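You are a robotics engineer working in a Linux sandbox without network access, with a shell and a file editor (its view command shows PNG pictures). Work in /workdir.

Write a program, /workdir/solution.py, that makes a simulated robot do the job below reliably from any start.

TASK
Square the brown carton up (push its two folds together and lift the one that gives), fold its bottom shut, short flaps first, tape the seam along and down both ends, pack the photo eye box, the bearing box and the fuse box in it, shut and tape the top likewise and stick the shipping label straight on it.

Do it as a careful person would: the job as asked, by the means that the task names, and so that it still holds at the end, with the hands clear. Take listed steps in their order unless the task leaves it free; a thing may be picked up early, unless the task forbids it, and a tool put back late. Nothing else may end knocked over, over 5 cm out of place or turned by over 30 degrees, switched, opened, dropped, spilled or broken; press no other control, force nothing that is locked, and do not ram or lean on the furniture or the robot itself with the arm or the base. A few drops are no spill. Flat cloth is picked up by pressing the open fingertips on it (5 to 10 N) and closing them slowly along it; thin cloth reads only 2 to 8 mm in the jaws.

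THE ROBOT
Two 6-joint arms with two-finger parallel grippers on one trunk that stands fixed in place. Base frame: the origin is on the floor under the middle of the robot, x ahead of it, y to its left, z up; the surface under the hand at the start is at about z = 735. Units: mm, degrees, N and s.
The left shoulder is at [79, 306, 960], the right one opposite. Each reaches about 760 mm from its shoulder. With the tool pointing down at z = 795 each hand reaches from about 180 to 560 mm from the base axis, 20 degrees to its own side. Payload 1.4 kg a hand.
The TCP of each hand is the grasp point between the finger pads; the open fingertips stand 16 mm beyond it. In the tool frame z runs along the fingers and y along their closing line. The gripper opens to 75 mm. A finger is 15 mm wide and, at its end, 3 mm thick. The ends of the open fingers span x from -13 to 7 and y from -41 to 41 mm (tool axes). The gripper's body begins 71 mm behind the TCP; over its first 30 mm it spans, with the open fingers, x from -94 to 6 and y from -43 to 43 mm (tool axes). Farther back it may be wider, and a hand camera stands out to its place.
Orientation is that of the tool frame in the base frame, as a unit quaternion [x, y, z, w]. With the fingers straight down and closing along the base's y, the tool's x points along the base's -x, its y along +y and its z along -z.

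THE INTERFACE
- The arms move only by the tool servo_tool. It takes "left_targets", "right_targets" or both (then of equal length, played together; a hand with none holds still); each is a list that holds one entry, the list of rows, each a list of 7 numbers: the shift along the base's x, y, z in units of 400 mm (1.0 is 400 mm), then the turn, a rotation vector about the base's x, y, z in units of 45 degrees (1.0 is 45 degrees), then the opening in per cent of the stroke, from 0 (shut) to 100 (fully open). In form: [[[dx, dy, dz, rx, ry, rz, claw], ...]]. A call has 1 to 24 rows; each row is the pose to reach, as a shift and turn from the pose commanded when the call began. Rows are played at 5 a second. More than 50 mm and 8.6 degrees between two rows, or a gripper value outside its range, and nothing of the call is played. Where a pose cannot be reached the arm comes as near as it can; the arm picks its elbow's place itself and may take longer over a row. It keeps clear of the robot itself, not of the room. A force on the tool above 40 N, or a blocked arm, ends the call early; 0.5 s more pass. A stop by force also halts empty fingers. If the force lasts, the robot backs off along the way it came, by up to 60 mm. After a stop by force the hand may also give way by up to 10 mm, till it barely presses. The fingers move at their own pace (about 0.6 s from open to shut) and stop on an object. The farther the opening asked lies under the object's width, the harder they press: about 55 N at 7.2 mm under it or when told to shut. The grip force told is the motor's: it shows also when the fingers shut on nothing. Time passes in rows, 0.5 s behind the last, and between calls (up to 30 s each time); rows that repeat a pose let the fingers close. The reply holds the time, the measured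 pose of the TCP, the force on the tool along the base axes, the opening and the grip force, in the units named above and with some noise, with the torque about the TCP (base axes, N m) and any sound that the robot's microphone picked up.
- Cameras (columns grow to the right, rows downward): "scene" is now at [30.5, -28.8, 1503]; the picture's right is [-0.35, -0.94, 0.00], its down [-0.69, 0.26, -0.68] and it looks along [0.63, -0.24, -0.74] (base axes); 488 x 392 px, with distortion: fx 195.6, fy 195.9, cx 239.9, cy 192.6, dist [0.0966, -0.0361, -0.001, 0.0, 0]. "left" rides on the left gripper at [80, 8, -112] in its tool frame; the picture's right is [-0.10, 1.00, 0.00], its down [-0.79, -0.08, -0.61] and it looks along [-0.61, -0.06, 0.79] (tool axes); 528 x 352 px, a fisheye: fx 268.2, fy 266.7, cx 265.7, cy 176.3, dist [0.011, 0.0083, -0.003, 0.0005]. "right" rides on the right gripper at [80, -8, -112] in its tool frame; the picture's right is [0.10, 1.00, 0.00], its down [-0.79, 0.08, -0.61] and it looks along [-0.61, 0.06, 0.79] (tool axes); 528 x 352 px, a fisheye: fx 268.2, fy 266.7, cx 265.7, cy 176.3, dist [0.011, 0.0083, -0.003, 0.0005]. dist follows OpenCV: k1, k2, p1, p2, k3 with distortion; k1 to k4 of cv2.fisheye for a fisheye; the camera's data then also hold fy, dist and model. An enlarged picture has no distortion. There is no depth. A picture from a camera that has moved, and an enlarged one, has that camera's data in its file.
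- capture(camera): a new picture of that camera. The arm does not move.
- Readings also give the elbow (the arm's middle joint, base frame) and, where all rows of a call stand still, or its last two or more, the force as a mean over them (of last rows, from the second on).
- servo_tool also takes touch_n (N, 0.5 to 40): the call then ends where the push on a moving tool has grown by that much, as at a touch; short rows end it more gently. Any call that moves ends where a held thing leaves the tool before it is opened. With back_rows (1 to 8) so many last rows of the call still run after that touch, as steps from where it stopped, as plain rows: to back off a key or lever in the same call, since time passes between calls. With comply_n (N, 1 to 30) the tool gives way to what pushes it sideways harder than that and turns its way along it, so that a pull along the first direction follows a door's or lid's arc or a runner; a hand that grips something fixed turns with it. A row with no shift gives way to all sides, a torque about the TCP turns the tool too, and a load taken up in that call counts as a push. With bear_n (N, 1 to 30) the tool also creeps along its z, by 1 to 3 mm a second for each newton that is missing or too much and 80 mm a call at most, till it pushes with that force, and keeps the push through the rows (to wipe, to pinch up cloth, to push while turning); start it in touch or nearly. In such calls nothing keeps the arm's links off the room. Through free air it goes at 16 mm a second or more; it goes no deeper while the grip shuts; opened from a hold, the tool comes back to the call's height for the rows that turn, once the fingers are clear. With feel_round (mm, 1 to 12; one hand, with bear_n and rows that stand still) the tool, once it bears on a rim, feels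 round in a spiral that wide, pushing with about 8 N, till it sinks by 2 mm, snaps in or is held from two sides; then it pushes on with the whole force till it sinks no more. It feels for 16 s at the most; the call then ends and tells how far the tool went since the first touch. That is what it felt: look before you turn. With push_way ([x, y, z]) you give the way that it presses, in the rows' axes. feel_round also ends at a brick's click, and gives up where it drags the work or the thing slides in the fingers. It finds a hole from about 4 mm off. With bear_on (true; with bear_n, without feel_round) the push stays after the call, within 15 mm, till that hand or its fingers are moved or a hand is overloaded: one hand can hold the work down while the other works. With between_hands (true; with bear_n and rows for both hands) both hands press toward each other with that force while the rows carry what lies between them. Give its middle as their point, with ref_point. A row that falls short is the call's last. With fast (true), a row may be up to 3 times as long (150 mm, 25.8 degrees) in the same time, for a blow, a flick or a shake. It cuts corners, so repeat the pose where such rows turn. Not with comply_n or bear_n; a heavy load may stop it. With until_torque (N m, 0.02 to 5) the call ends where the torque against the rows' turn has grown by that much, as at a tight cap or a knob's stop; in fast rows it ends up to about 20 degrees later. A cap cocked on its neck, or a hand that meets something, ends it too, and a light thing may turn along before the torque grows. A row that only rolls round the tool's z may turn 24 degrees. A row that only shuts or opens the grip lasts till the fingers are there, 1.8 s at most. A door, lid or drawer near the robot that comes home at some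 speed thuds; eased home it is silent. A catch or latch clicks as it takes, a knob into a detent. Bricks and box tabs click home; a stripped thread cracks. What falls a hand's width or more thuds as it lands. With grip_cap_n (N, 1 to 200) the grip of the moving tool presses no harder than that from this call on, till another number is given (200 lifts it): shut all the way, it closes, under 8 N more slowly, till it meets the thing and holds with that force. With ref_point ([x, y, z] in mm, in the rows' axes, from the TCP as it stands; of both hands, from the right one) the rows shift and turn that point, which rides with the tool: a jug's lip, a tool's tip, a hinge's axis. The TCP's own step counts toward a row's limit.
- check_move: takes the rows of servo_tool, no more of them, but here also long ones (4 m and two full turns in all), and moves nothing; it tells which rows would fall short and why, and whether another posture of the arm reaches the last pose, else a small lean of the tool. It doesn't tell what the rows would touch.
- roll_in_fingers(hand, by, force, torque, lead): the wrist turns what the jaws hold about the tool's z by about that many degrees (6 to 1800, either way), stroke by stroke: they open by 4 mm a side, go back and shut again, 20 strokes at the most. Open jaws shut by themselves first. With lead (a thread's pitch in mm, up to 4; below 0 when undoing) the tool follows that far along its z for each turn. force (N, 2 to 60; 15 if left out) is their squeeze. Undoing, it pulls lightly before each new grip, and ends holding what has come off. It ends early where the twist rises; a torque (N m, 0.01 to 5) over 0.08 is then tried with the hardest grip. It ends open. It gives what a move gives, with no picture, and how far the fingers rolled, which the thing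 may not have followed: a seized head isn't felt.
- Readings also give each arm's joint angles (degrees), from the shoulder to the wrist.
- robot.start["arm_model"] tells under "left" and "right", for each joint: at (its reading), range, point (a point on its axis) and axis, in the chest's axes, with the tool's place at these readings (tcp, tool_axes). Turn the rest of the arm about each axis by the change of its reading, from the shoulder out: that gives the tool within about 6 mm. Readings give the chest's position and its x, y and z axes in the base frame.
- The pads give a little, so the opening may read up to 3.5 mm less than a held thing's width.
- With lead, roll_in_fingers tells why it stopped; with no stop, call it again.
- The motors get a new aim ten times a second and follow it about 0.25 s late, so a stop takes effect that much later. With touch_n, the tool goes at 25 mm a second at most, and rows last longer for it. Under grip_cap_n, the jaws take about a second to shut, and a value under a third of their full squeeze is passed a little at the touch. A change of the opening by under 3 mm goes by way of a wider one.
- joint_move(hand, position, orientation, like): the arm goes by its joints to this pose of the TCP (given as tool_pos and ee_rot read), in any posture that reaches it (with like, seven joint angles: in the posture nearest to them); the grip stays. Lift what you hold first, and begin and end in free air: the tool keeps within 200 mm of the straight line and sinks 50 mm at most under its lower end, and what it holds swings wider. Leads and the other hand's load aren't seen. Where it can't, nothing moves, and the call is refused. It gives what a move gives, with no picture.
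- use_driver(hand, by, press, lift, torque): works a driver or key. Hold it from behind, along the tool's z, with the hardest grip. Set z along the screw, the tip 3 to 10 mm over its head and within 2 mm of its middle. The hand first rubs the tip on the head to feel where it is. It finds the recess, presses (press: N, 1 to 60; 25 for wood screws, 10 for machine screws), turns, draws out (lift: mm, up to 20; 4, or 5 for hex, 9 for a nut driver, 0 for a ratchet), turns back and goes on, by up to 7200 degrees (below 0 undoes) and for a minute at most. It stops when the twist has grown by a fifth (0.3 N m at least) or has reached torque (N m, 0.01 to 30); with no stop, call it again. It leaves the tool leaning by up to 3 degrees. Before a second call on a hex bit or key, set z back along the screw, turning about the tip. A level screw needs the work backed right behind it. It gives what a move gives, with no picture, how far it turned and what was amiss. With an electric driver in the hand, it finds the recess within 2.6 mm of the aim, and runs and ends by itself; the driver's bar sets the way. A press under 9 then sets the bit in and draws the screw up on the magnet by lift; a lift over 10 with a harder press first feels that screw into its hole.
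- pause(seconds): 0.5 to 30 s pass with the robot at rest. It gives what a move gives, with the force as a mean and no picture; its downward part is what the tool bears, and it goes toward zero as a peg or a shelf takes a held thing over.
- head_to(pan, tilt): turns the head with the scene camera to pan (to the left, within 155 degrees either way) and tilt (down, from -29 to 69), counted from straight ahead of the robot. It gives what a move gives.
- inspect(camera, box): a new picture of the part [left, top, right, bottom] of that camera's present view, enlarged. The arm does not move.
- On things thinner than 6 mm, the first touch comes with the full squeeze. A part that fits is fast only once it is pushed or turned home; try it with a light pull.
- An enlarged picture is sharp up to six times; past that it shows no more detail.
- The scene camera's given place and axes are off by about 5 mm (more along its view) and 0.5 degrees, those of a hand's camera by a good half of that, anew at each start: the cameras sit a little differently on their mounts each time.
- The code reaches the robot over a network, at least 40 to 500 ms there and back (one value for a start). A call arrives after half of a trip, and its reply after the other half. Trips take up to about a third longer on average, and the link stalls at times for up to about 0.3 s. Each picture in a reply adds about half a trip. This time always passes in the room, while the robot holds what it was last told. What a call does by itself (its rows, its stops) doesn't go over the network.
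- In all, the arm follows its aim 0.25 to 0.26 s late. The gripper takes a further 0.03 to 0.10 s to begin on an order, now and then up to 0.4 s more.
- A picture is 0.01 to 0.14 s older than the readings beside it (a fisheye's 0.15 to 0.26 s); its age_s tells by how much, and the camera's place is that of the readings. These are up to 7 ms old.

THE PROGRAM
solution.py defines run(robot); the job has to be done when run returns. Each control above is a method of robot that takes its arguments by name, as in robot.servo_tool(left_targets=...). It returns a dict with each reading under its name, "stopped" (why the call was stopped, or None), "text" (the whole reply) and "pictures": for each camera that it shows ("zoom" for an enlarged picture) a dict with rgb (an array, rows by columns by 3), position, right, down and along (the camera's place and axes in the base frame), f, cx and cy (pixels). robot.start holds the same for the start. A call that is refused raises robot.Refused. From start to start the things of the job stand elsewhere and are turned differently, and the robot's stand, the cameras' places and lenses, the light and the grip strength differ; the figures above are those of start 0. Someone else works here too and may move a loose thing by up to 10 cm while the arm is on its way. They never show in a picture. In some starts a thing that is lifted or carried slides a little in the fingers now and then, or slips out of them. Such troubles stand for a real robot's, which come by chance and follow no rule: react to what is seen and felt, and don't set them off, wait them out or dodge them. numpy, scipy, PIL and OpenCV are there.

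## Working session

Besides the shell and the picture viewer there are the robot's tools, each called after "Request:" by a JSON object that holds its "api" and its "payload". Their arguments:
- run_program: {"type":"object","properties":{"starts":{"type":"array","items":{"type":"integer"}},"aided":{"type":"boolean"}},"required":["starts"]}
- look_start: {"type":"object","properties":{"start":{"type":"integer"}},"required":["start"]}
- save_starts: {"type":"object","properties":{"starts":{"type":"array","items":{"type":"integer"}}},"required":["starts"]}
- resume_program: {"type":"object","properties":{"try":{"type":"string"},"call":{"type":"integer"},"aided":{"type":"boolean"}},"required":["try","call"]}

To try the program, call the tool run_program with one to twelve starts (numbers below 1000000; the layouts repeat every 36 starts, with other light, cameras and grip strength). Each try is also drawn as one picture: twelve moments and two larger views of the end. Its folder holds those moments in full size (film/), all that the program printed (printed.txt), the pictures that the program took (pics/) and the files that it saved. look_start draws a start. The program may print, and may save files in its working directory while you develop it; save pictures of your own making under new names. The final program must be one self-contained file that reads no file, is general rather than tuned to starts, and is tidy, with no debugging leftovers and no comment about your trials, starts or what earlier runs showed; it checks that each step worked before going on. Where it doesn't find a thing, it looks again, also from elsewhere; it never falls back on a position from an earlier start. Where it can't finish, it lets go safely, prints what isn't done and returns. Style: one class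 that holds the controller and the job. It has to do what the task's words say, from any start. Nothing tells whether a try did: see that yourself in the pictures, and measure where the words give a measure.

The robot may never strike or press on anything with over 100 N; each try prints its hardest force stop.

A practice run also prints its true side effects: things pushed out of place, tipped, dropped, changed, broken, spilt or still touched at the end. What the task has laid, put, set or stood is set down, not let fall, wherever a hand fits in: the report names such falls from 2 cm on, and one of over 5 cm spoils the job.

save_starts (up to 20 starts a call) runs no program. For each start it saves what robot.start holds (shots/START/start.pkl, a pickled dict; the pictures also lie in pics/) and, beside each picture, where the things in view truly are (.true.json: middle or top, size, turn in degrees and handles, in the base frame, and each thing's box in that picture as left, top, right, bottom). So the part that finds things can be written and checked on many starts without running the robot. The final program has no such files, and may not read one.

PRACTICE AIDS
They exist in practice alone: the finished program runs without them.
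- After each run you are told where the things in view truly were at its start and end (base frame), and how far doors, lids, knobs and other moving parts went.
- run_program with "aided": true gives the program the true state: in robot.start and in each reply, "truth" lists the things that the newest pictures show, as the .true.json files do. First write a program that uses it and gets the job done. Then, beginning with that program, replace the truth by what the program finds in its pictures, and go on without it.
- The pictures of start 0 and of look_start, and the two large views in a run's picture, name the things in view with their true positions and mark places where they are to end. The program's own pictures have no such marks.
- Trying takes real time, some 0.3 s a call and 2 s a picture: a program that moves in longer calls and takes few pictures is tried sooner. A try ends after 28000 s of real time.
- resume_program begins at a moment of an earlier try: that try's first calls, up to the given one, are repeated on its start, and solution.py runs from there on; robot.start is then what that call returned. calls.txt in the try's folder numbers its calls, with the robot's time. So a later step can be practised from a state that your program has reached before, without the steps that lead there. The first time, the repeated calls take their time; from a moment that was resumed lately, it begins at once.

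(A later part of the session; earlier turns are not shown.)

```bash
cd /workdir && cat src/d_ways.py
```

```text
# ---------------------------------------------------------------- room for the arms
# What is in the way is a list of blocks, each given by its eight corners.

def pairs(*balls):
    return [(x, side * y, z, radius, side * opens) for x, y, z, radius, opens in balls for side in (1, -1)]


# Balls round a hand: middle, radius and the share of the opening that they move by.
FINGER_BALLS = np.array(pairs((-3, 1, -4, 4, .5), (-12, 1, -36, 7, .5)))
HAND_BALLS = np.array(pairs((-15, 13, -74, 13, .5), (-66, 13, -76, 13, .5), (-3, 17, -72, 9, .5), (-4, 33, -99, 10, 0),
                            (-84, 33, -99, 10, 0), (-78, 20, -135, 16, 0))
                      + [(-44, 0, -135, 34, 0), (-44, 0, -182, 36, 0), (80, 0, -128, 18, 0), (35, 0, -145, 8, 0)])
HAND_BLOCKS = [block((-30, 7), (-12, 12), (-50, 0)), block((-94, 6), (-45, 45), (-220, -70)),
               block((0, 98), (-18, 18), (-150, -110))]
TRUNK_FRONT = 170.
TRUNK = [block((-85, 125), (-415, 415), (600, 895)), block((-85, TRUNK_FRONT), (-436, 436), (600, 862)),
         block((-70, 50), (-60, 60), (895, 1600)),
         block((15, 122), (255, 345), (895, 1000)), block((15, 122), (-345, -255), (895, 1000))]
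UPPER_ARM_BLOCK = block((-45, 45), (-45, 45), (0, UPPER_ARM + 40))
FOREARM_BLOCK = block((0, FOREARM + 35), (-40, 40), (0, ELBOW_RISE + 40))
WRIST_MOTOR = block([0], [0], (55, 80))              # it stands out along the fifth joint's axis
OPEN_WALLS = [carry(turn(Z, 90 * k), block((half, 400), (-400, 400), (0, UPRIGHT + HALF_HEIGHTS[0] + FLAP)))
              for k, half in enumerate((CARTON_LENGTH / 2, CARTON_WIDTH / 2) * 2)]
HULLS = {'label': [block((-34, 86), (-61, 61), (0, FEEDER_HEIGHT + 4)), block((-58, -34), (-39, 39), (0, FEEDER_HEIGHT + 4))],
         'tape gun': [block((-153, -10), (-30, -6), (0, 47)), block((-16, 165), (-63, 62), (0, 58))],
         'leaflet': [carry(LEAFLET_FACE, block((0, 295), (-215, 215), (-80, 5)))]}

# What a hand holds: its weight, its centre of gravity, the point that it presses with, and balls round it.
Load = namedtuple('Load', 'weight centre point balls')
EMPTY = Load(0., 0 * Z, 0 * Z, np.empty((0, 5)))


def load_of(grip, weight, centre, point, balls):
    """A load from a thing's own points and the hand's pose on it."""
    balls = np.array(balls, float)
    centre, point, *middles = carry(inverse(grip), np.vstack([centre, point, balls[:, :3]]))
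    return Load(weight, centre, point, np.column_stack([middles, balls[:, 3], 0 * balls[:, 3]]))


def bounds(shape):
    corners = np.concatenate([corners for _, corners in shape])
    return block(*zip(corners.min(0), corners.max(0)))


def floor_balls(hull):
    """Balls that fill the ground under a block."""
    radius = min(25, *(hull[7] - hull[0])[:2] / 2)
    xs, ys = (np.linspace(low + radius, high - radius, 1 + int((high - low) / 2 / radius))
              for low, high in zip(hull[0, :2], hull[7, :2]))
    return block(xs, ys, [radius]), radius


def hand_balls(poses, widths, balls):
    return carry(poses, balls[:, :3] + np.multiply.outer(widths, np.outer(balls[:, 4], Y)))


def gap(points, corners):
    """How far points are from a block; negative inside it."""
    edges = corners[[4, 2, 1]] - corners[0]
    axes = edges / length(edges)[:, None]
    local = axes @ points.reshape(-1, 3).T - (axes @ corners.mean(0))[:, None]
    beyond = abs(local) - length(edges)[:, None] / 2
    outside = np.sqrt((np.maximum(beyond, 0) ** 2).sum(0))
    return (outside + np.minimum(beyond.max(0), 0)).reshape(points.shape[:-1])


def dread(margin, scale):
    """The cost of a margin: 20 where none is left, and rising evenly from a little beyond that."""
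    short = -margin / scale
    return 20 * np.exp(np.minimum(short, 1)) * np.maximum(short, 1)


def labour(moves):
    """The cost of the carton's moves."""
    return abs(moves) @ (1 / 70, 1 / 70, 1 / 25)


def search(cost, start, spread, count=70, rounds=5):
    """Random search round one start or several; cost takes a stack of values. Gives the best values and their cost."""
    random = np.random.default_rng(0)
    trials = np.atleast_2d(start).astype(float)
    best, costs = trials[:0], []
    for k in range(rounds + 1):
        best, costs = np.vstack([best, trials]), np.r_[costs, cost(trials)]
        best, costs = best[np.argsort(costs)[:4]], np.sort(costs)[:4]
        trials = best[random.integers(len(best), size=count)] + random.normal(size=(count, len(spread))) * spread / 1.9 ** k
    return best[0], costs[0]


# ---------------------------------------------------------------- ways of a hand
# Each point of a way has a pose, an opening, the force to exert, and the share of the carton's move
# that is done by then. An action is a list of options, each a cost and the ways of its phases.
# Actions are given in the frame of the thing that they work on.

Way = namedtuple('Way', 'poses widths forces shares')
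MIRROR = np.diag([1., -1, 1, 1])
ACROSS = turn(Z, 90)                                 # brings the hands to the carton's short walls


def way(poses, widths=0., forces=0 * Z, shares=0.):
    count = np.broadcast_shapes((1,), poses.shape[:-2], np.shape(widths), np.shape(forces)[:-1], np.shape(shares))
    return Way(np.broadcast_to(poses, count + (4, 4)), np.broadcast_to(widths, count),
               np.broadcast_to(forces, count + (3,)), np.broadcast_to(shares, count))


def chain(ways):
    return Way(*map(np.concatenate, zip(*ways)))


def part(whole, index):
    return Way(*(field[index] for field in whole))


def split(whole, *cuts):
    return [part(whole, slice(first, last)) for first, last in zip((0, *cuts), (*cuts, None))]


def moved(frame, whole):
    return whole._replace(poses=frame @ whole.poses, forces=direct(frame, whole.forces))


def urged(whole, force):
    """A way with a force against friction added where it takes a thing along."""
    steps = np.diff(origin(whole.poses), axis=0) * (np.diff(whole.shares) > 0)[:, None]
    return whole._replace(forces=whole.forces + force * np.vstack([0 * Z, steps / (length(steps)[:, None] + 1e-9)]))


def against(hold, other):
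    """A hand stays where its way ends, and holds the carton against the other hand's way."""
    return way(hold.poses[-1], hold.widths[-1], hold.forces[-1] - .8 * other.forces * (X + Y))


def sided(hand, whole):
    """A way that is given for the left side, on this hand's side."""
    return whole if hand == 'left' else moved(MIRROR, whole._replace(poses=whole.poses @ MIRROR))


def between(start, goal, shares):
    """Frames on the table, these shares of the way from one place to another."""
    start, goal = np.asarray(start)[..., None, :], np.asarray(goal)[..., None, :]
    return on_table(*np.moveaxis(start + np.asarray(shares)[:, None] * (goal - start), -1, 0))


def columns(*rows):
    return np.array(rows, float).T


def vectors(x, y, z):
    return np.stack(np.broadcast_arrays(x, y, z), -1)


def aim(azimuth, tilt, roll=0):
    """Fingers that point down, tilted toward azimuth; without roll the camera is under them."""
    return turn(Z, azimuth) @ turn(Y, -tilt) @ DOWN @ turn(Z, roll)


def styles(*choices):
    """Each choice maps its values to their costs."""
    for style in itertools.product(*choices):
        yield sum(choice[value] for choice, value in zip(choices, style)), style


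def clear_of(blocks, action, scale=3, most=40):
    """The options of an action in which the hand itself keeps clear of these blocks."""
    options = []
    for cost, phases in action:
        whole = chain(phases)
        balls = hand_balls(whole.poses, whole.widths, HAND_BALLS)
        cost += sum(dread((gap(balls, corners) - HAND_BALLS[:, 3]).min(), scale) for corners in blocks) / 4
        if cost < most:
            options.append((cost, phases))
    return options


def touching(points, forces, shares=0.):
    """Shut fingertips, held in any way, go to these points."""
    return [(cost, [way(shift(*np.transpose(points)) @ aim(*style), 0, forces, shares)])
            for cost, style in styles(dict.fromkeys(range(0, 360, 30), 0), {20: 0, 40: 1, 50: 3}, {0: 0, 75: 1, -75: 1})
            if style[1] < 45 or style[2]]


def sliding(x, y):
    """Presses on the folded carton and takes it along."""
    rise, push, shares = columns((50, 0, 0), (5, 0, 0), (0, 2, 0), (0, 6, 0), *((0, 6, k / 6) for k in range(1, 7)),
                                 (0, 6, 1), (0, 6, 1), (3, 0, 1), (50, 0, 1))
    return touching(vectors(x, y, 9 + rise), np.outer(-push, Z), shares)


def dragging(middle, flaps=(0, 1), bend=0):
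    """Pinches one of these standing long flaps and takes the carton along, or bends the flap outward."""
    rise, width, shares = columns((60, 30, 0), (0, 30, 0), (0, 0, 0), *((0, 0, k / 10) for k in range(1, 11)),
                                  (0, 30, 1), (60, 30, 1))
    outward = np.interp(shares, (0, .4, .8, 1), (0, 1, 1, .15))
    hinge = shift(0, -CARTON_WIDTH / 2, middle + HALF_HEIGHTS[0]) @ turn(X, bend * outward)
    forces = np.outer(outward * (width == 0), -bend / 5 * Z)
    action = []
    for cost, (flap, roll, lean, x) in styles(dict.fromkeys(flaps, 0), {0: 0, 180: 0},
                                              {15: 0, -15: 0, 0: 0, 30: 1, -30: 1, 42: 3, -42: 3}, {0: 0, 55: 1, -55: 1}):
        poses = turn(Z, 180 * (1 - flap)) @ hinge @ shift(x, -BOARD / 2, 41 + rise) @ aim(roll, lean)
        action.append((cost, split(way(poses, width, forces, shares), 2, 3, 13, 14)))
    return action


# Points of the wall that leans out while the lying carton is bent beyond square.
SWEEP = carry(shift(-CARTON_LENGTH / 2) @ turn(Y, 43), block((-40, -75, -110), np.linspace(-120, 120, 5), [0]))


def squaring(hand, pusher, corner, height=8.5):
    """One hand stays at the lower fold; the other pushes the far fold up, over to its stop and lets it spring back.

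    The folded carton gives only if shut fingertips push at the very hinge, at about this height.
    Once it has risen, they open and take the fold between them.
    """
    folded = corner < 10
    if folded:
        angle, push = columns(*[(FLAT, 0)] * 5, (FLAT, 4), (FLAT, 9), (FLAT, 14), (FLAT, 19), (3, 22), (6, 22), (10, 22),
                              (15, 21), (20, 19), (26, 15), (32, 10), (38, 6), (45, 4), (60, 3), (75, 3), (90, 3.5),
                              (102, 4), (112, 4))
    else:
        angle = np.r_[[corner] * 4, np.linspace(corner, 112, 19)]
        push = np.interp(angle - corner, (0, 20), (0, 4)) / sin(np.clip(angle, 30, 90))
    angle = np.r_[angle, 112, 112, 120, 126, 132, 137, 125, 112, 100, 88, 75, 60, 60]
    push = np.r_[push, 4.7, 4.7, [4.] * 4, [0.] * 7]
    out, up = CARTON_LENGTH / 2 + 148 * cos(angle), height - 5.6 + 148 * sin(angle)
    slope = np.r_[bearing(out + 107.5, up - 1.5)[:23], [70] * 13]
    forces, width = vectors(0, -push * cos(slope), -push * sin(slope)), 0
    if hand == pusher:
        tilt = np.interp(angle, (0, 60, 90, 150), (28, 43, 43, 15))
        width = np.interp(np.arange(36), (17, 19), (0 if folded else 16, 16))
        out[[0, 1, 2, 3, 4, -1]] += 22, 22, 22, 14, -2, 30
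        up[:4] += (70, 0, 1 - height, 0) if folded else (70, 20, 20, 12)
        up[-3:] += 16, 42, 75
        forces[8:23, 2] += .5
    else:
        tilt, forces = np.interp(angle, (45, 105), (28, 50))[:25], forces[:25]
        out, up = np.r_[[130] * 3, 119, 110, [107.5] * 18, 170, 220], np.r_[70, 9, 1, [1.5] * 20, 15, 70]
        forces[3:, 2], forces[23:] = -1, 0
    forces[2, 2] = -2.5 * folded
    action = []
    for cost, (azimuth, least, roll) in styles({0: 0, 15: .5, -15: .5, 30: 2, -30: 2, 45: 5},
                                               {0: 0, 40: 2} if hand == pusher else {0: 0, 40: 1, 50: 3}, {90: 0, -90: 0}):
        whole = way(shift(0, out, up) @ aim(azimuth - 90, np.maximum(tilt, least), roll), width, forces)
        action.append((cost, split(moved(ACROSS, sided(hand, whole)), 2, 3, 5, 9, 16, 23, 25, 29)))
    return action


def tipping(hand, frame, half, before, after, quarters=1):
    """Open fingertips squeeze the carton's middle, take it along and tip it away from the robot, by a quarter turn or none.

    half is its half width between the hands, before and after are the heights of its middle.
    """
    angles = np.linspace(0, 90, 13)
    heights = 9 + before * cos(angles) + after * sin(angles) if quarters else before + 0 * angles
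    out, up, angle, push = columns((45, before + 45, 15, 0), (18, before, 0, 0), (2, before, 0, 0), (1, before, 0, 7),
                                   *((1, height, .92 * a, 7) for a, height in zip(angles, heights)),
                                   (1, after, 83, 7), (1, after, 83, 0), (30, after + 5, 70, 0), (50, after + 70, 55, 0))
    forces = vectors(0, -push, .7 * quarters * (push > 0))
    shares = np.r_[[0] * 4, angles / 90, [1] * 4]
    action = []
    for cost, (cone, first, roll) in styles({34: 0, 44: 1, 54: 4}, dict.fromkeys((30, 15, 45, 60, 0), 0), {90: 0, -90: 0}):
        poses = shift(0, half + out, up) @ turn(Y, first + (angle if quarters else 45)) @ aim(cone - 90, 90, roll)
        action.append((cost, split(moved(frame, sided(hand, way(poses, 48, forces, shares))), 2, 4, 18)))
    return action


# The quarter turns: the frame, the half width between the hands, and the heights of the carton's middle.
STAND_UP = ACROSS, CARTON_LENGTH / 2 + BOARD, CARTON_WIDTH / 2 + BOARD, UPSIDE_DOWN
LAY_ON_END = shift(), CARTON_WIDTH / 2 + BOARD, UPSIDE_DOWN, CARTON_LENGTH / 2 + BOARD
SET_UPRIGHT = shift(), CARTON_WIDTH / 2 + BOARD, CARTON_LENGTH / 2 + BOARD, UPRIGHT


def shoving(quarters, middle):
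    """The motion that only takes the standing carton along, by the walls that face the hands when it is turned so."""
    return turn(Z, 90 * quarters), (CARTON_WIDTH, CARTON_LENGTH)[quarters % 2] / 2 + BOARD, middle, middle, 0


def flap_point(half, hinge, angle, radius, off):
    """The y and z of a point outside the left flap, and the way into that flap."""
    inward = vectors(0, -cos(angle), -sin(angle))
    return (half - radius * sin(angle) + (BOARD + off) * cos(angle),
            hinge + radius * cos(angle) + (BOARD + off) * sin(angle), inward)


def creasing(hand, middle, rest=0):
    """One finger folds a short flap in, and the other pinches it against its wall, so that it stays level.

    Before that the right hand backs the wall under its flap, for the left hand's turn.
    """
    backing = [(0, -10, 10), (0, -10, 1), (0, -10, 10)] if hand == 'right' else [(0, 56, 10)] * 3
    angle, radius, off = columns((0, 96, 35), (0, 56, 10), *backing, (0, 56, 10),
                                 *((a, 56 - a / 26, 1.5) for a in (0, 10, 20, 35, 50, 70, 90, 110, 120, 130, 140, 150, 162)),
                                 *((a, 52, 6.5) for a in (140, 125, 110, 90, 70, 50)), (50, 52, 45))
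    tilt, back = np.interp(angle, (0, 90, 140), (28, 22, 16)), off > 2
    y, z, inward = flap_point(CARTON_LENGTH / 2, middle + HALF_HEIGHTS[1], angle, radius, off)
    pinch = (CARTON_LENGTH / 2 - y + 1.9 + 8 * (angle < 145)) / cos(tilt)
    width = np.minimum(75, pinch + (75 - pinch) * np.interp(angle, (110, 140), (1, 0)) + 10 * back)
    forces = inward * (np.interp(angle - rest, (0, 20, 90), (0, 4.6, 4)) * (angle < 145) * ~back)[:, None]
    finger = shift(0, y, z) @ turn(X, -tilt) @ shift(y=width / 2 + 1.5)
    action = [(cost, split(moved(ACROSS, sided(hand, way(shift(x) @ finger @ aim(0, lean, roll), width, forces))), 2, 4, 6, 19))
              for cost, (lean, roll, x) in styles({8: 0, -5: 0, 20: 1, 32: 3}, {0: 0, 180: 0}, {-35: 0, -15: 0, 10: 0, 35: 0, 55: 1})]
    return clear_of([corners for _, corners in placed(shift(z=middle), carton_shape())[1::6]], action, most=6)


def folding(hand, middle, rest=0):
    """Shut fingertips fold a long flap down from where it rests, and later leave it.

    They push just as hard as it resists; otherwise they would slide down to its hinge.
    """
    angle, radius, off = columns((0, 85, 50), (0, 55, 10), *((a, 55, 3) for a in (0, 7, 14, 22, 30, 40, 40, 50, 60, 70, 80)),
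                                 (90, 53, 2), (60, 55, 12), (30, 70, 40))
    push = np.interp(angle - min(rest, SPRUNG), (0, 20, 50, 90), (0, 8.2, 7.8, 7.2)) * (off < 5)
    y, z, inward = flap_point(CARTON_WIDTH / 2, middle + HALF_HEIGHTS[0], angle, radius, off)
    return [(cost, split(sided(hand, way(shift(0, y, z) @ aim(azimuth - 90, tilt, roll), 0, inward * push[:, None])), 2, 14))
            for cost, (azimuth, tilt, roll) in styles({0: 0, 20: .5, -20: .5, 40: 2}, {38: 0, 50: 1}, {90: 0, -90: 0})]


def holding(middle):
    """The left hand holds both long flaps down, at first on the seam and then beside it."""
    top = middle + HALF_HEIGHTS[0] + BOARD
    y, z, push = columns((30, 70, 0), (17, 50, 0), (8, 35, 3), (0, 20, 6), (-5, 8, 9), (-5, 0, 15), (19, 14, 0))
    seam = [(cost, split(way(shift(-45, y, top + z) @ aim(azimuth, tilt, roll), 41, np.outer(-push, Z)), 6))
            for cost, (azimuth, tilt, roll) in styles({-48: 0, -38: .5, -28: 2, -58: 2}, {40: 0, 47: 2, 30: 2}, {0: 0})]
    x, y, z, push = columns((-40, 75, 30, 0), (0, 57, 10, 0), (0, 57, 0, 2.5), (0, 57, 0, 2.5), (0, 57, 0, 14),
                            (0, 57, 8, 0), (0, 110, 70, 0))
    side = [(cost, split(way(shift(x, y, top + z) @ aim(azimuth, tilt, roll), 0, np.outer(-push, Z)), 5))
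            for cost, (azimuth, tilt, roll) in styles({-65: 0, -80: 0, -50: 2}, {48: 0, 40: 2}, {0: 0, 45: .5, -45: .5})]
    return seam, side


def gun_grip(tilt, x, side=0):
    """The hand's pose on the handle of the tape gun. If it leans to the side, the gun turns with it as the fingers shut."""
    return shift(x, -18, -2) @ turn(X, -side) @ aim(0, tilt) @ shift(z=TIP)


def slid(grip, pitch, rise):
    """A grip on the gun after that has turned and sunk in the fingers."""
    return shift(z=rise) @ grip @ shift(z=-TIP) @ turn(Y, -pitch) @ shift(z=TIP)


GUN_GRIPS = list(styles({21: 0, 27: 2, 33: 5}, {-43: 0, -60: 4}, {0: 0, 7: 2}))


def gun_load(grip):
    return load_of(grip, 4.5, (10, -3, -3), ROLLER, [(38, 8.5, 0, 56), (*ROLLER, 28), (-135, -18, 0, 20), (-80, -18, 0, 20)])


def taping(middle, grip, low):
    """The roller goes up the far wall, along the seam and down the near wall, where the blade cuts.

    It presses on the walls and the top, and hardly at all round the edges; the tape breaks if that stretch is long.
    Each row holds the roller's x and z, the slope of the handle, and the forces along x and downward.
    The slope low keeps the blade off the near wall.
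    """
    wall, top = CARTON_LENGTH / 2 + BOARD + ROLLER_RADIUS, BOARD + ROLLER_RADIUS + 2
    first, last = (-49, -46) if middle == UPRIGHT else (-58, -52)
    behind = [(wall + 24, 25, 70, 0, 0), (wall + 14, first, 76, 0, 0)]
    far_wall = [(wall, first, 76, -2, 0), *((wall - 3, z, 76, -6, 0) for z in (first, first, -28, -9, -9))]
    far_edge = [(wall, -9, 76, -1, 0), (wall, 5, 74, -1, 0), (119, 18, 72, -.5, 0), (107, top + 1, 70, -.5, 0), (97, top, 70, -.5, .7)]
    first_part = [(96, top, 70, -.8, 4), (95, top, 70, -.8, 8), (95, top, 70, -.8, 8), (58, top, 76, -.5, 9)]
    second_part = [(20, top, 67, 0, 9), (-40, top, 55, 0, 9), (-80, top, 47, 0, 8), (-98, top, 45, 0, 7), (-98, top, 45, 0, 7),
                   (-101, top, 45, 0, 1), (-120, 19, 43, 0, 0), (-131, 4, 43, 0, 0)]
    near_edge = [(-129, -14, low, 0, .4), (-wall, -17, low, 2, .4), (-wall, -20, low, 5.5, .4), (-wall, -23, low, 5.5, .4)]
    near_wall = [(-wall, z, low, 5.5, 1) for z in (-33, last)]
    cut = [*((-wall, last, handle, 2.5, 1) for handle in (50, 55, 60)), (-wall, last, 64, 3.5, 1), (-wall, last + 6, 70, 3.5, 1)]
    away = [(-140, last - 4, 52, 0, 0), (-150, -38, 51, 0, 0), (-150, 25, 51, 0, 0)]

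    def phase(rows):
        x, z, handle, push, press = columns(*rows)
        poses = shift(x, 0, middle + HALF_HEIGHTS[0] + z) @ turn(Y, handle) @ turn(X, 90) @ shift(*-ROLLER) @ grip
        return way(poses, 0, vectors(push, 0, -press))
    return [(0, [*map(phase, (behind, far_wall, far_edge, first_part, second_part, near_edge, near_wall, cut, away))])]


def towing():
    """Pinches the end of the gun's handle and draws the gun over the table."""
    rise, width, shares = columns((45, 52, 0), (0, 52, 0), (0, 0, 0), *((0, 0, k / 10) for k in range(1, 11)), (0, 52, 1), (45, 52, 1))
    return [(cost, split(way(shift(z=GUN_REST + rise) @ gun_grip(*style), width, shares=shares), 2, 3, 13, 14))
            for cost, style in styles({20: 0, 33: 0, 47: 0}, {-95: 0, -125: 1}, {0: 0, 7: 2})]


def taking(grip, width, rise=80):
    """The phases in which a hand comes down on a thing, shuts and lifts it."""
    return split(way(shift(z=np.array([rise, rise / 2, 0, 0, 6, rise])) @ grip, (width, width, width, 0, 0, 0)), 1, 3, 4)


def leaving(poses, width):
    """The phases in which a hand sets a thing down along these poses, opens and goes back."""
    forces = np.outer(np.arange(len(poses)) == len(poses) - 1, -1.5 * Z)
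    return [way(poses, 0, forces), way(poses[-1], width), way(poses[-2::-1], width)]


def arming():
    return [(cost, taking(shift(z=GUN_REST) @ gun_grip(*style), 52, 100)) for cost, style in GUN_GRIPS]


def box_grip(box, lean, x):
    return shift(x, 0, box.high - 16) @ aim(0, lean)


def box_grips(box):
    return [(hand, box_grip(box, lean, 0)) for hand in SIDE for lean in (0, 15, 30, 44, -15, -30, -44)]


def box_load(box, grip):
    balls = [(side * (box.long - box.wide) / 2, 0, box.high / 2, box.wide / 2) for side in (1, -1)]
    return load_of(grip, box.weight, Z * box.high / 2, 0 * Z, balls)


def picking(box, grip, askew=True):
    """Where the hand does not reach otherwise, it may take the box askew; that will not do for packing it."""
    yaws = dict.fromkeys(range(0, 360, 90 if box.long == box.wide else 180), 0)
    skews, sides = ({0: 0, 20: 4, -20: 4}, {0: 0, 10: 3, -10: 3}) if askew else ({0: 0}, {0: 0})
    action = []
    for cost, (yaw, skew, side) in styles(yaws, skews, sides):
        pose = turn(Z, yaw + skew) @ shift(z=box.high / 2) @ turn(X, side) @ shift(z=-box.high / 2) @ grip
        action.append((cost, taking(pose, min(75, box.wide + 22 + abs(skew) / 2))))
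    return action


def pushing(box, direction):
    """Open fingertips push a box at the middle of a side, or reach over it and pull."""
    half = (box.wide if direction % 180 else box.long) / 2
    back, up, shares = columns((19, 85, 0), (19, 11, 0), *((6, 11, k / 6) for k in range(7)), (19, 11, 1), (19, 85, 1))
    action = []
    for cost, (side, (tilt, roll)) in styles({0: 0, 22: 1, -22: 1},
                                             {(25, 0): 0, (42, 0): 0, (5, 180): 0, (25, 180): 0, (-18, 180): 1, (-35, 180): 3}):
        x = -half - back + (box.high - 11) * min(0, sin(tilt) / cos(tilt))
        action.append((cost, [way(turn(Z, direction) @ shift(x, 0, up) @ turn(X, side) @ aim(0, tilt, roll), 22, shares=shares)]))
    return action


def putting(box, grip):
    return [(0, leaving(shift(z=np.array([70, 10, 0])) @ grip, box.wide + 16))]


def packing(box, grip):
    """Lowers a box to its berth, leaning toward the carton's middle to keep the fingers off the wall.

    It must lie out of reach of the short flaps when these are creased.
    """
    free = CARTON_LENGTH / 2 - 2 - np.sqrt(FLAP ** 2 - (2 * HALF_HEIGHTS[1] - box.high) ** 2) - box.long / 2
    x, y = np.clip(box.berth[0], -abs(free), abs(free)), box.berth[1]
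    up, inside, eased = columns((200, .3, 1), (150, .4, .6), (100, .7, .2), (55, 1, 0), (14, 1, 0), (0, 1, 0))
    action = []
    for cost, (yaw, side, (ease_x, ease_y)) in styles({0: 0, 180: 0}, {13: 0, 18: .5}, {
            (0, 0): 0, (25, 0): 1, (-25, 0): 1, (0, 22): 1, (0, -22): 1}):
        poses = (shift(x, y * inside, 2 * BOARD + box.wide / 2 * sin(side) + up) @ turn(Y, ease_x * eased)
                 @ turn(X, np.sign(y) * side * inside + ease_y * eased) @ turn(Z, yaw) @ grip)
        action.append((cost, leaving(poses, box.wide + 8)))
    return clear_of(OPEN_WALLS[1::2], clear_of(OPEN_WALLS[::2], action, 7, 5), 2, 9)


def label_grip(slant, roll):
    """A level pinch, about the point where it holds the label."""
    return turn(Z, slant) @ aim(0, 90, roll)


def peeling(grip):
    x, z, width = columns((-110, 60, 34), (-92, 10, 34), (-67, 0, 34), (-43, -1, 34), (-43, -1, 0), (-47, 15, 0), (-67, 45, 0),
                          (-117, 100, 0))
    return [(0, split(way(shift(x, 0, FEEDER_HEIGHT + z) @ turn(Y, 20) @ grip, width), 1, 4, 5))]


def sticking(frame, grip):
    """Lays the label's far end down and then, when that is held, the end in the fingers."""
    x, z, width = columns((-19, 95, 0), (-21, 50, 0), (-35, 30, 0), (-42, 9, 0), (-42, 9, 10), (-73, 15, 10), (-85, 40, 10))
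    return [(cost, split(way(frame @ shift(x, 0, z) @ turn(Y, pitch) @ grip, width), 1, 3, 4, 5))
            for cost, (pitch,) in styles({23: 0, 33: 1.5, 43: 4})]


def pinning(frame):
    """Holds the label's far end down, and later leaves it."""
    z, push = columns((60, 0), (15, 0), (0, 5), (0, 5), (60, 0))
    return [(cost, split(whole, 4)) for cost, (whole,) in touching(carry(frame, vectors(45, 0, z)), np.outer(-push, Z))]


def dabbing(frame):
    """Presses the label on, spot by spot; rubbing would drag the carton."""
    spots = [(45, 0), (15, 0), (-15, 0), (-45, 0)]
    x, y, z, push = columns((*spots[0], 60, 0), *((*spot, z, push) for spot in spots for z, push in ((12, 0), (0, 6), (0, 6), (12, 0))),
                            (*spots[-1], 60, 0))
    return touching(carry(frame, vectors(x, y, z)), np.outer(-push, Z))
```

```bash
cd /workdir && cat src/e_arms.py
```

```text
# ---------------------------------------------------------------- the job

PARKED = {'left': np.array([75., -10, 100, 75, 0, 0]), 'right': np.array([-85., -10, 100, 75, 0, 0])}
READY = {'left': np.array([35., 0, 100, 60, 0, 0]), 'right': np.array([-42., 0, 100, 60, 0, 0])}
LOOKING = {'left': np.array([-5., 0, 100, 60, 0, 0]), 'right': np.array([-18., 0, 100, 60, 0, 0])}
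OTHER = {'left': 'right', 'right': 'left'}
GENTLE, FIRM = 25., 200.                             # caps on the grip force
WALL_HOLD, FLAP_HOLD = 17., 7.                       # how long card is held bent to take its set
YAWS = {'carton': range(0, 360, 6), 'tape gun': range(0, 360, 6), 'label': range(-60, 61, 6), 'leaflet': range(-40, 41, 4)}
OVERHANG = 50.                                       # by how much the carton may stand out over the table's near edge
HANDY = np.array([380., 150])                        # where a box is easily reached and out of the way
NOWHERE = np.array([[-5000., 0, 0]])                 # a place where the carton would hinder nothing
CLOSE_UP = {'carton': 580, 'tape gun': 460, 'leaflet': 600}


def tool_poses(hand, commands):
    return arm_frames(hand, commands[..., :6])[6] @ shift(z=-TIP)


def held_back(hand, commands, row, far):
    """A hand's commands after it has fallen so far short in this row; it makes up for that as it moves on."""
    step = length(np.subtract(*origin(tool_poses(hand, commands[row - 1:row + 1]))))
    lack = (commands[row - 1] - commands[row]) * np.r_[[far / max(step, far, 1)] * 6, 0]
    moved_on = np.r_[0, np.cumsum(abs(np.diff(commands[row:, :6], axis=0)).max(1))]
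    return np.vstack([commands[:row], commands[row:] + np.outer(np.clip(1 - moved_on / 25, 0, 1), lack)])


class Packer:
    """Steers the arms, keeps track of the things on the table and does the job."""

    def __init__(self, robot):
        self.robot, self.reading, self.heard = robot, robot.start, ''
        self.command = {hand: np.r_[self.read_joints(hand), 75] for hand in SIDE}    # joints and opening
        self.errors = {hand: np.zeros(15) for hand in SIDE}     # of the joints, the arm's place and its camera
        self.mounts = {hand: inverse(self.read_pose(hand)) @ view_of(robot.start['pictures'][hand])['pose'] for hand in SIDE}
        self.sightings, self.touches = ({hand: [] for hand in SIDE} for _ in range(2))
        self.loads, self.returns, self.homes, self.cap = dict.fromkeys(SIDE, EMPTY), {}, {}, FIRM
        self.adrift = set()                         # hands whose aim is not known
        self.boxes, self.gun_home, self.seated = dict(BOXES), None, None
        self.scene, self.sight, self.scene_error, self.near, self.left = None, None, np.eye(4), 150., 600.
        self.places, self.shape, self.corner, self.middle = {}, lying_shape(FLAT), FLAT, UPSIDE_DOWN
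        self.random, self.doubt = np.random.default_rng(0), 0.

    # ------------------------------------------------------------ moving

    def read_pose(self, hand):
        pose = shift(*self.reading[hand + '_tool_pos'])
        pose[:3, :3] = Rotation.from_quat(self.reading[hand + '_ee_rot']).as_matrix()
        return pose @ shift(z=TIP)

    def read_joints(self, hand):
        return solve_arm(hand, self.read_pose(hand))[0]

    def bent_joints(self, hand):
        """The readings with what the present push bends beyond them."""
        joints = self.read_joints(hand)
        return joints - (self.command[hand][:6] - joints) * STIFFNESS * FLEX

    def tip(self, hand):
        return true_pose(hand, self.bent_joints(hand), self.errors[hand])

    def opening(self, hand):
        return self.reading[hand + '_gripper_width']

    def posture(self, hand, poses):
        """The true joints for these poses, the frames of the arm, and the margin of its reach."""
        stand = shift(*self.errors[hand][6:9])
        joints, room = solve_arm(hand, inverse(stand) @ poses)
        return joints, [stand @ frame for frame in arm_frames(hand, joints)], room

    def orders(self, hand, joints, frames, forces, load):
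        """The joints to command so that the soft arm stands at these, bears its load and exerts these forces.

        Also gives the lag that this would take; beyond MOST_LAG the forces are cut down.
        """
        axes, sweeps = levers(frames)
        moments = np.cross(direct(frames[6], load.point), forces) + np.cross(direct(frames[6], load.centre), load.weight * Z)
        torques = (sweeps * (forces + load.weight * Z)[..., None, :] + axes * moments[..., None, :]).sum(-1) / 1000
        give = torques * (1 / STIFFNESS + FLEX)
        lag = length((np.radians(give)[..., None] * sweeps).sum(-2))
        return joints - self.errors[hand][:6] - sag(frames) + give * (MOST_LAG / np.maximum(lag, MOST_LAG))[..., None], lag

    def route_of(self, hand, whole):
        """The commands for a way."""
        joints = self.orders(hand, *self.posture(hand, whole.poses)[:2], whole.forces, self.loads[hand])[0]
        return np.column_stack([np.clip(joints, JOINT_LOW + .5, JOINT_HIGH - .5), whole.widths])

    def harmless(self, stop):
        """Whether a stop came of empty fingers leaving the card, or of the friction in an arm that is where it should be."""
        if 'left the tool' in stop:
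            return not any(load.weight for load in self.loads.values())
        lags = [length(origin(arm_frames(hand, self.command[hand][:6])[6] - self.read_pose(hand)))
                for hand in SIDE if f'{hand} hand' in stop]
        return max(lags, default=np.inf) < 15

    def rows_of(self, routes, step, hold):
        """For each hand, its present command and then its route, cut into rows of up to step mm that keep pace."""
        count, cuts = max(map(len, routes.values())) + hold, 1
        routes = {hand: np.vstack([self.command[hand], route, *[route[-1]] * (count - len(route))])
                  for hand, route in routes.items()}
        for hand, route in routes.items():
            poses = tool_poses(hand, route)
            steps = np.array([six_of(pose) for pose in inverse(poses[:-1]) @ poses[1:]])
            shares = length(steps[:, :3]) / step, length(steps[:, 3:]) / 7, abs(np.diff(route[:, :6], axis=0)).max(1) / 7
            cuts = np.maximum(cuts, np.ceil(np.max(shares, 0)).astype(int))
        return {hand: np.vstack([route[0], *(np.linspace([*a[:6], b[6]], b, n + 1)[1:] for a, b, n in zip(route, route[1:], cuts))])
                for hand, route in routes.items()}

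    def play(self, rows):
        """Plays the first of the rows. Gives how many were done, why they were stopped, and by how far hands fell short."""
        targets = {}
        for hand, commands in rows.items():
            start, *poses = tool_poses(hand, commands[:25])
            steps = [[*(origin(pose) - origin(start)) / 400, *six_of(pose @ inverse(start))[3:] / 45, width / .75]
                     for pose, width in zip(poses, commands[1:, 6])]
            targets[hand + '_targets'] = [np.array(steps).tolist()]
        self.reading = self.robot.servo_tool(**targets, grip_cap_n=self.cap)
        self.heard += str(self.reading.get('heard', ''))
        stop = self.reading['stopped'] or ''
        shorts = re.findall(r'(left|right) hand out of reach\D*(\d+).*?short by ([\d.]+)', self.reading['text'])
        done = min(map(int, [len(steps), *re.findall(r'row (\d+)', stop), *(row for _, row, _ in shorts)]))
        return max(done, 1), stop, {hand: float(far) for hand, _, far in shorts}

    def drive(self, routes, step=36, hold=0, patience=2):
        """Takes the arms through lists of commands together. Where one falls a little short, it goes on from there."""
        rows, slack = self.rows_of(routes, step, hold), 40
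        while min(map(len, rows.values())) > 1:
            done, stop, shorts = self.play(rows)
            for hand, far in shorts.items():
                rows[hand] = held_back(hand, rows[hand], done, far)
                self.adrift.add(hand)
                slack -= far
            rows = {hand: commands[done:] for hand, commands in rows.items()}
            self.command.update({hand: commands[0] for hand, commands in rows.items()})
            if stop:
                patience -= 'left the tool' not in stop
                fatal = patience < 0 or not self.harmless(stop)
                rest = {hand: rows.get(hand, self.command[hand][None]) for hand in SIDE}
                self.command = {hand: np.r_[self.read_joints(hand), self.command[hand][6]] for hand in SIDE}
                self.adrift.update(SIDE)
                self.anchor(SIDE)
                if fatal:
                    raise RuntimeError(stop)
                return self.drive(rest, step, 0, patience)
            if slack < 0:
                self.anchor(SIDE)
                raise RuntimeError('a pose was out of reach')

    def anchor(self, hands):
        """After a stop or a shortfall the robot has changed its aim; this gives it a known one where the arms stand."""
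        for hand in sorted(self.adrift & set(hands)):
            joints = self.read_joints(hand)
            tool = tool_poses(hand, joints)
            with suppress(self.robot.Refused):
                self.reading = self.robot.joint_move(hand=hand, position=origin(tool).tolist(),
                                                     orientation=Rotation.from_matrix(tool[:3, :3]).as_quat().tolist())
                self.command[hand] = np.r_[joints, self.command[hand][6]]
                self.adrift.remove(hand)

    def follow(self, ways, step=14, hold=1):
        self.drive({hand: self.route_of(hand, whole) for hand, whole in ways.items()}, step, hold)

    def phase(self, plans, k, step=14, hold=1):
        """Follows one phase of the hands' plans."""
        self.follow({hand: phases[k] for hand, phases in plans.items()}, step, hold)

    def miss(self, hand, whole):
        """How far the hand, or the point that its load presses with, is from the end of a way."""
        point = self.loads[hand].point[None]
        return (carry(self.tip(hand), point) - carry(whole.poses[-1], point))[0]

    def trim(self, hand, whole, axes, within):
        """The joints stick: repeats a way till it ends where it should along these axes. Gives the shift that this took."""
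        offset = 0 * Z
        for gain in (.9, .8, .7, .6, .5, .4):
            self.follow({hand: moved(shift(*offset), whole)}, 6)
            miss = self.miss(hand, whole) * axes
            if length(miss) < within:
                break
            offset = np.clip(offset - gain * miss, -8 * within, 8 * within)
        return shift(*offset)

    def arm_blocks(self, hand, joints):
        """Blocks round an arm whose joints truly stand so."""
        frames = arm_frames(hand, joints)
        parts = [carry(frames[6], corners) for corners in HAND_BLOCKS]
        parts += [carry(frames[1], UPPER_ARM_BLOCK), carry(frames[2], FOREARM_BLOCK)]
        return [corners + self.errors[hand][6:9] for corners in parts]

    def table(self):
        return block((self.near, 1200), (-1200, 900), (TABLE - 60, TABLE))

    def shape_of(self, name):
        return box_shape(self.boxes[name]) if name in BOXES else SHAPES.get(name, self.shape)

    def blocks(self, names):
        return [carry(on_table(*self.places[name]), corners) for name in names if name in self.places
                for corners in HULLS.get(name) or [bounds(self.shape_of(name))]]

    @staticmethod
    def arm_balls(frames, widths, balls):
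        """The middles and radii of balls round the hand, and of more round the wrist, the forearm and the upper arm."""
        arm = frames[4], frames[3], frames[2] @ shift(130, 0, ELBOW_RISE), frames[2], frames[1] @ shift(z=170)
        middles = hand_balls(frames[6], widths, balls), carry(frames[4], WRIST_MOTOR), np.stack([*map(origin, arm)], -2)
        return np.concatenate(middles, -2), np.r_[balls[:, 3], 27, 27, 40, 42, 40, 55, 50]

    @staticmethod
    def body_margin(frames, middles, radii):
        """How far the balls of a hand and its wrist stay from its own upper arm and from the trunk."""
        middles, radii = middles[..., :-3, :], radii[:-3]
        gaps = [gap(carry(inverse(frames[1]), middles), UPPER_ARM_BLOCK), *(gap(middles, corners) for corners in TRUNK)]
        return (np.min(gaps, 0) - radii).min(-1)

    def travel(self, goals):
        """Takes hands to these commands round all that is in the way."""
        routes = {}
        self.anchor(goals)
        for hand, goal in goals.items():
            start, other = self.command[hand], OTHER[hand]
            balls = np.vstack([FINGER_BALLS, HAND_BALLS, self.loads[hand].balls])
            others = [self.command[other], *routes.get(other, [])[::-4]]
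            blocks = [self.table(), *self.blocks(self.places), *(b for q in others for b in self.arm_blocks(other, q[:6] + self.errors[other][:6]))]

            def joints(bends, count):
                t = np.linspace(0, 1, count + 1)[:, None]
                bends = bends[..., None, :]
                bowed = start[:6] + t * (goal - start)[:6] + sin(180 * t) * bends[..., :6] + sin(360 * t) * bends[..., 6:]
                return np.clip(bowed, JOINT_LOW + .5, JOINT_HIGH - .5)

            def cost(bends):
                path = joints(bends, 18)
                frames = [shift(*self.errors[hand][6:9]) @ frame for frame in arm_frames(hand, path + self.errors[hand][:6])]
                middles, radii = self.arm_balls(frames, np.full(path.shape[:-1], max(start[6], goal[6])), balls)
                margin = np.min([self.body_margin(frames, middles, radii),
                                 *((gap(middles, corners) - radii).min(-1) for corners in blocks)], 0)
                singular = dread(path[..., 2] - 26, 7) + dread(84 - abs(path[..., 4]), 5)
                return (dread(margin, 12) + singular).mean(-1) * 4 + length(np.diff(path, axis=-2)).sum(-1) / 25
            bends = search(cost, np.zeros(12), np.repeat((22, 8), 6), 40, 5)[0]
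            count = 1 + int(abs(np.diff(joints(bends, 18), axis=0)).max(1).sum() / 5)
            routes[hand] = np.column_stack([joints(bends, count)[1:], np.full(count, goal[6])])
        self.drive(routes)

    def approach(self, plans, step=22):
        """Brings hands to the beginning of their plans, and through the first phase."""
        self.travel({hand: self.route_of(hand, part(phases[0], [0]))[0] for hand, phases in plans.items()})
        self.phase(plans, 0, step)

    def stand_back(self, postures=READY, hands=SIDE):
        goals = {hand: np.r_[postures[hand], self.command[hand][6]] for hand in hands}
        goals = {hand: goal for hand, goal in goals.items() if abs(goal - self.command[hand]).max() > 3}
        if goals:
            self.travel(goals)

    # ------------------------------------------------------------ planning

    def hindrance(self, middles, radii, boxes):
        """The cost of balls coming near the things beside the carton; boxes is the most that a box can cost."""
        total = 0
        for name in set(self.places) - {'carton'}:
            margin = np.min([(gap(middles, corners) - radii).min((-1, -2)) for corners in self.blocks([name])], 0)
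            total = total + np.minimum(dread(margin - 1.5 * self.doubt, 7), boxes if name in BOXES else np.inf)
        return total

    @contextmanager
    def reaching_for(self, name):
        """While the way to a thing is planned, it is not in the way itself, but the carton is. Gives its place."""
        place, self.places['still carton'] = self.places.pop(name), self.places['carton']
        try:
            yield place
        finally:
            self.places[name] = place
            del self.places['still carton']

    def rate(self, hand, action, starts, goals=None, load=EMPTY, boxes=np.inf, blocks=()):
        """The cost of each option of an action, for each of these places or of these moves of its frame."""
        ways = Way(*map(np.stack, zip(*(chain(phases) for _, phases in action))))
        if np.ndim(goals) + np.ndim(starts) > 2:
            ways = part(ways, (slice(None), [*range(0, len(ways.widths[0]) - 1, 2), -1]))
        stands = between(starts, starts if goals is None else goals, ways.shares[0])[..., None, :, :, :]
        poses = stands @ ways.poses
        room = solve_arm(hand, shift(*-self.errors[hand][6:9]) @ poses)[1].min(-1)
        costs = np.array([cost for cost, _ in action]) + dread(room, 2.5)
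        hopeful = costs < np.minimum(costs.min(-1, keepdims=True) + 25, 60)
        joints, frames, room = self.posture(hand, poses[hopeful])
        orders, lag = self.orders(hand, joints, frames, direct(stands, ways.forces)[hopeful], load)
        room = np.minimum(orders - JOINT_LOW, JOINT_HIGH - orders).min((-1, -2))
        widths = np.broadcast_to(ways.widths, poses.shape[:-2])[hopeful]
        middles, radii = self.arm_balls(frames, widths, np.vstack([FINGER_BALLS, load.balls, HAND_BALLS]))
        own = slice(len(FINGER_BALLS) + len(load.balls), None)
        extra = dread(room, 2) / 2 + np.maximum(lag.max(-1) - MOST_LAG, 0) / 6 + self.hindrance(middles, radii, boxes)
        extra += dread((gap(middles[..., own, :], self.table()) - radii[own]).min((-1, -2)), 3)
        extra += dread(self.body_margin(frames, middles, radii).min(-1), 8)
        if len(blocks):
            extra += dread(np.min([(gap(middles, corners) - radii).min((-1, -2)) for corners in blocks], 0), 14)
        costs[hopeful] += extra
        costs[~hopeful] += 60
        return costs

    def effort(self, works, starts, goals=None, boxes=np.inf):
        """The cost of works, each a hand, an action and perhaps a load, when they are done in the best way."""
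        return sum(self.rate(hand, action, starts, goals, *load, boxes=boxes).min(-1) for hand, action, *load in works)

    def choose(self, costs):
        """The index of the least cost; after a failure, others that are nearly as low get their chance."""
        return np.argmin(costs + self.doubt * self.random.random(len(costs)))

    def plan(self, hand, action, start=None, goal=None, load=EMPTY, blocks=()):
        """The phases of an action's best option, in the base frame; at the carton if no place is given."""
        start = self.places['carton'] if start is None else start
        costs = self.rate(hand, action, start, goal, load, blocks=blocks)
        if costs.min() > 75:
            raise RuntimeError(f'the {hand} hand has no way there')
        return [moved(between(start, start if goal is None else goal, whole.shares), whole)
                for whole in action[self.choose(costs)][1]]

    def crowding(self, hull, start, goals, boxes=np.inf):
        """The cost of the carton's going to these places: for the way, what is near it and the table's edges."""
        balls, radius = floor_balls(hull)
        corners = carry(on_table(*goals.T), hull)
        edge = np.minimum(corners[..., 0].min(-1) - max(self.near - OVERHANG, TRUNK_FRONT), self.left - corners[..., 1].max(-1))
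        moves = labour(goals - start)
        near = self.hindrance(carry(between(start, goals, (.25, .5, .75, 1)), balls), radius, boxes)
        return near + dread(edge, 8) + moves + 3 * (moves > 0)
```

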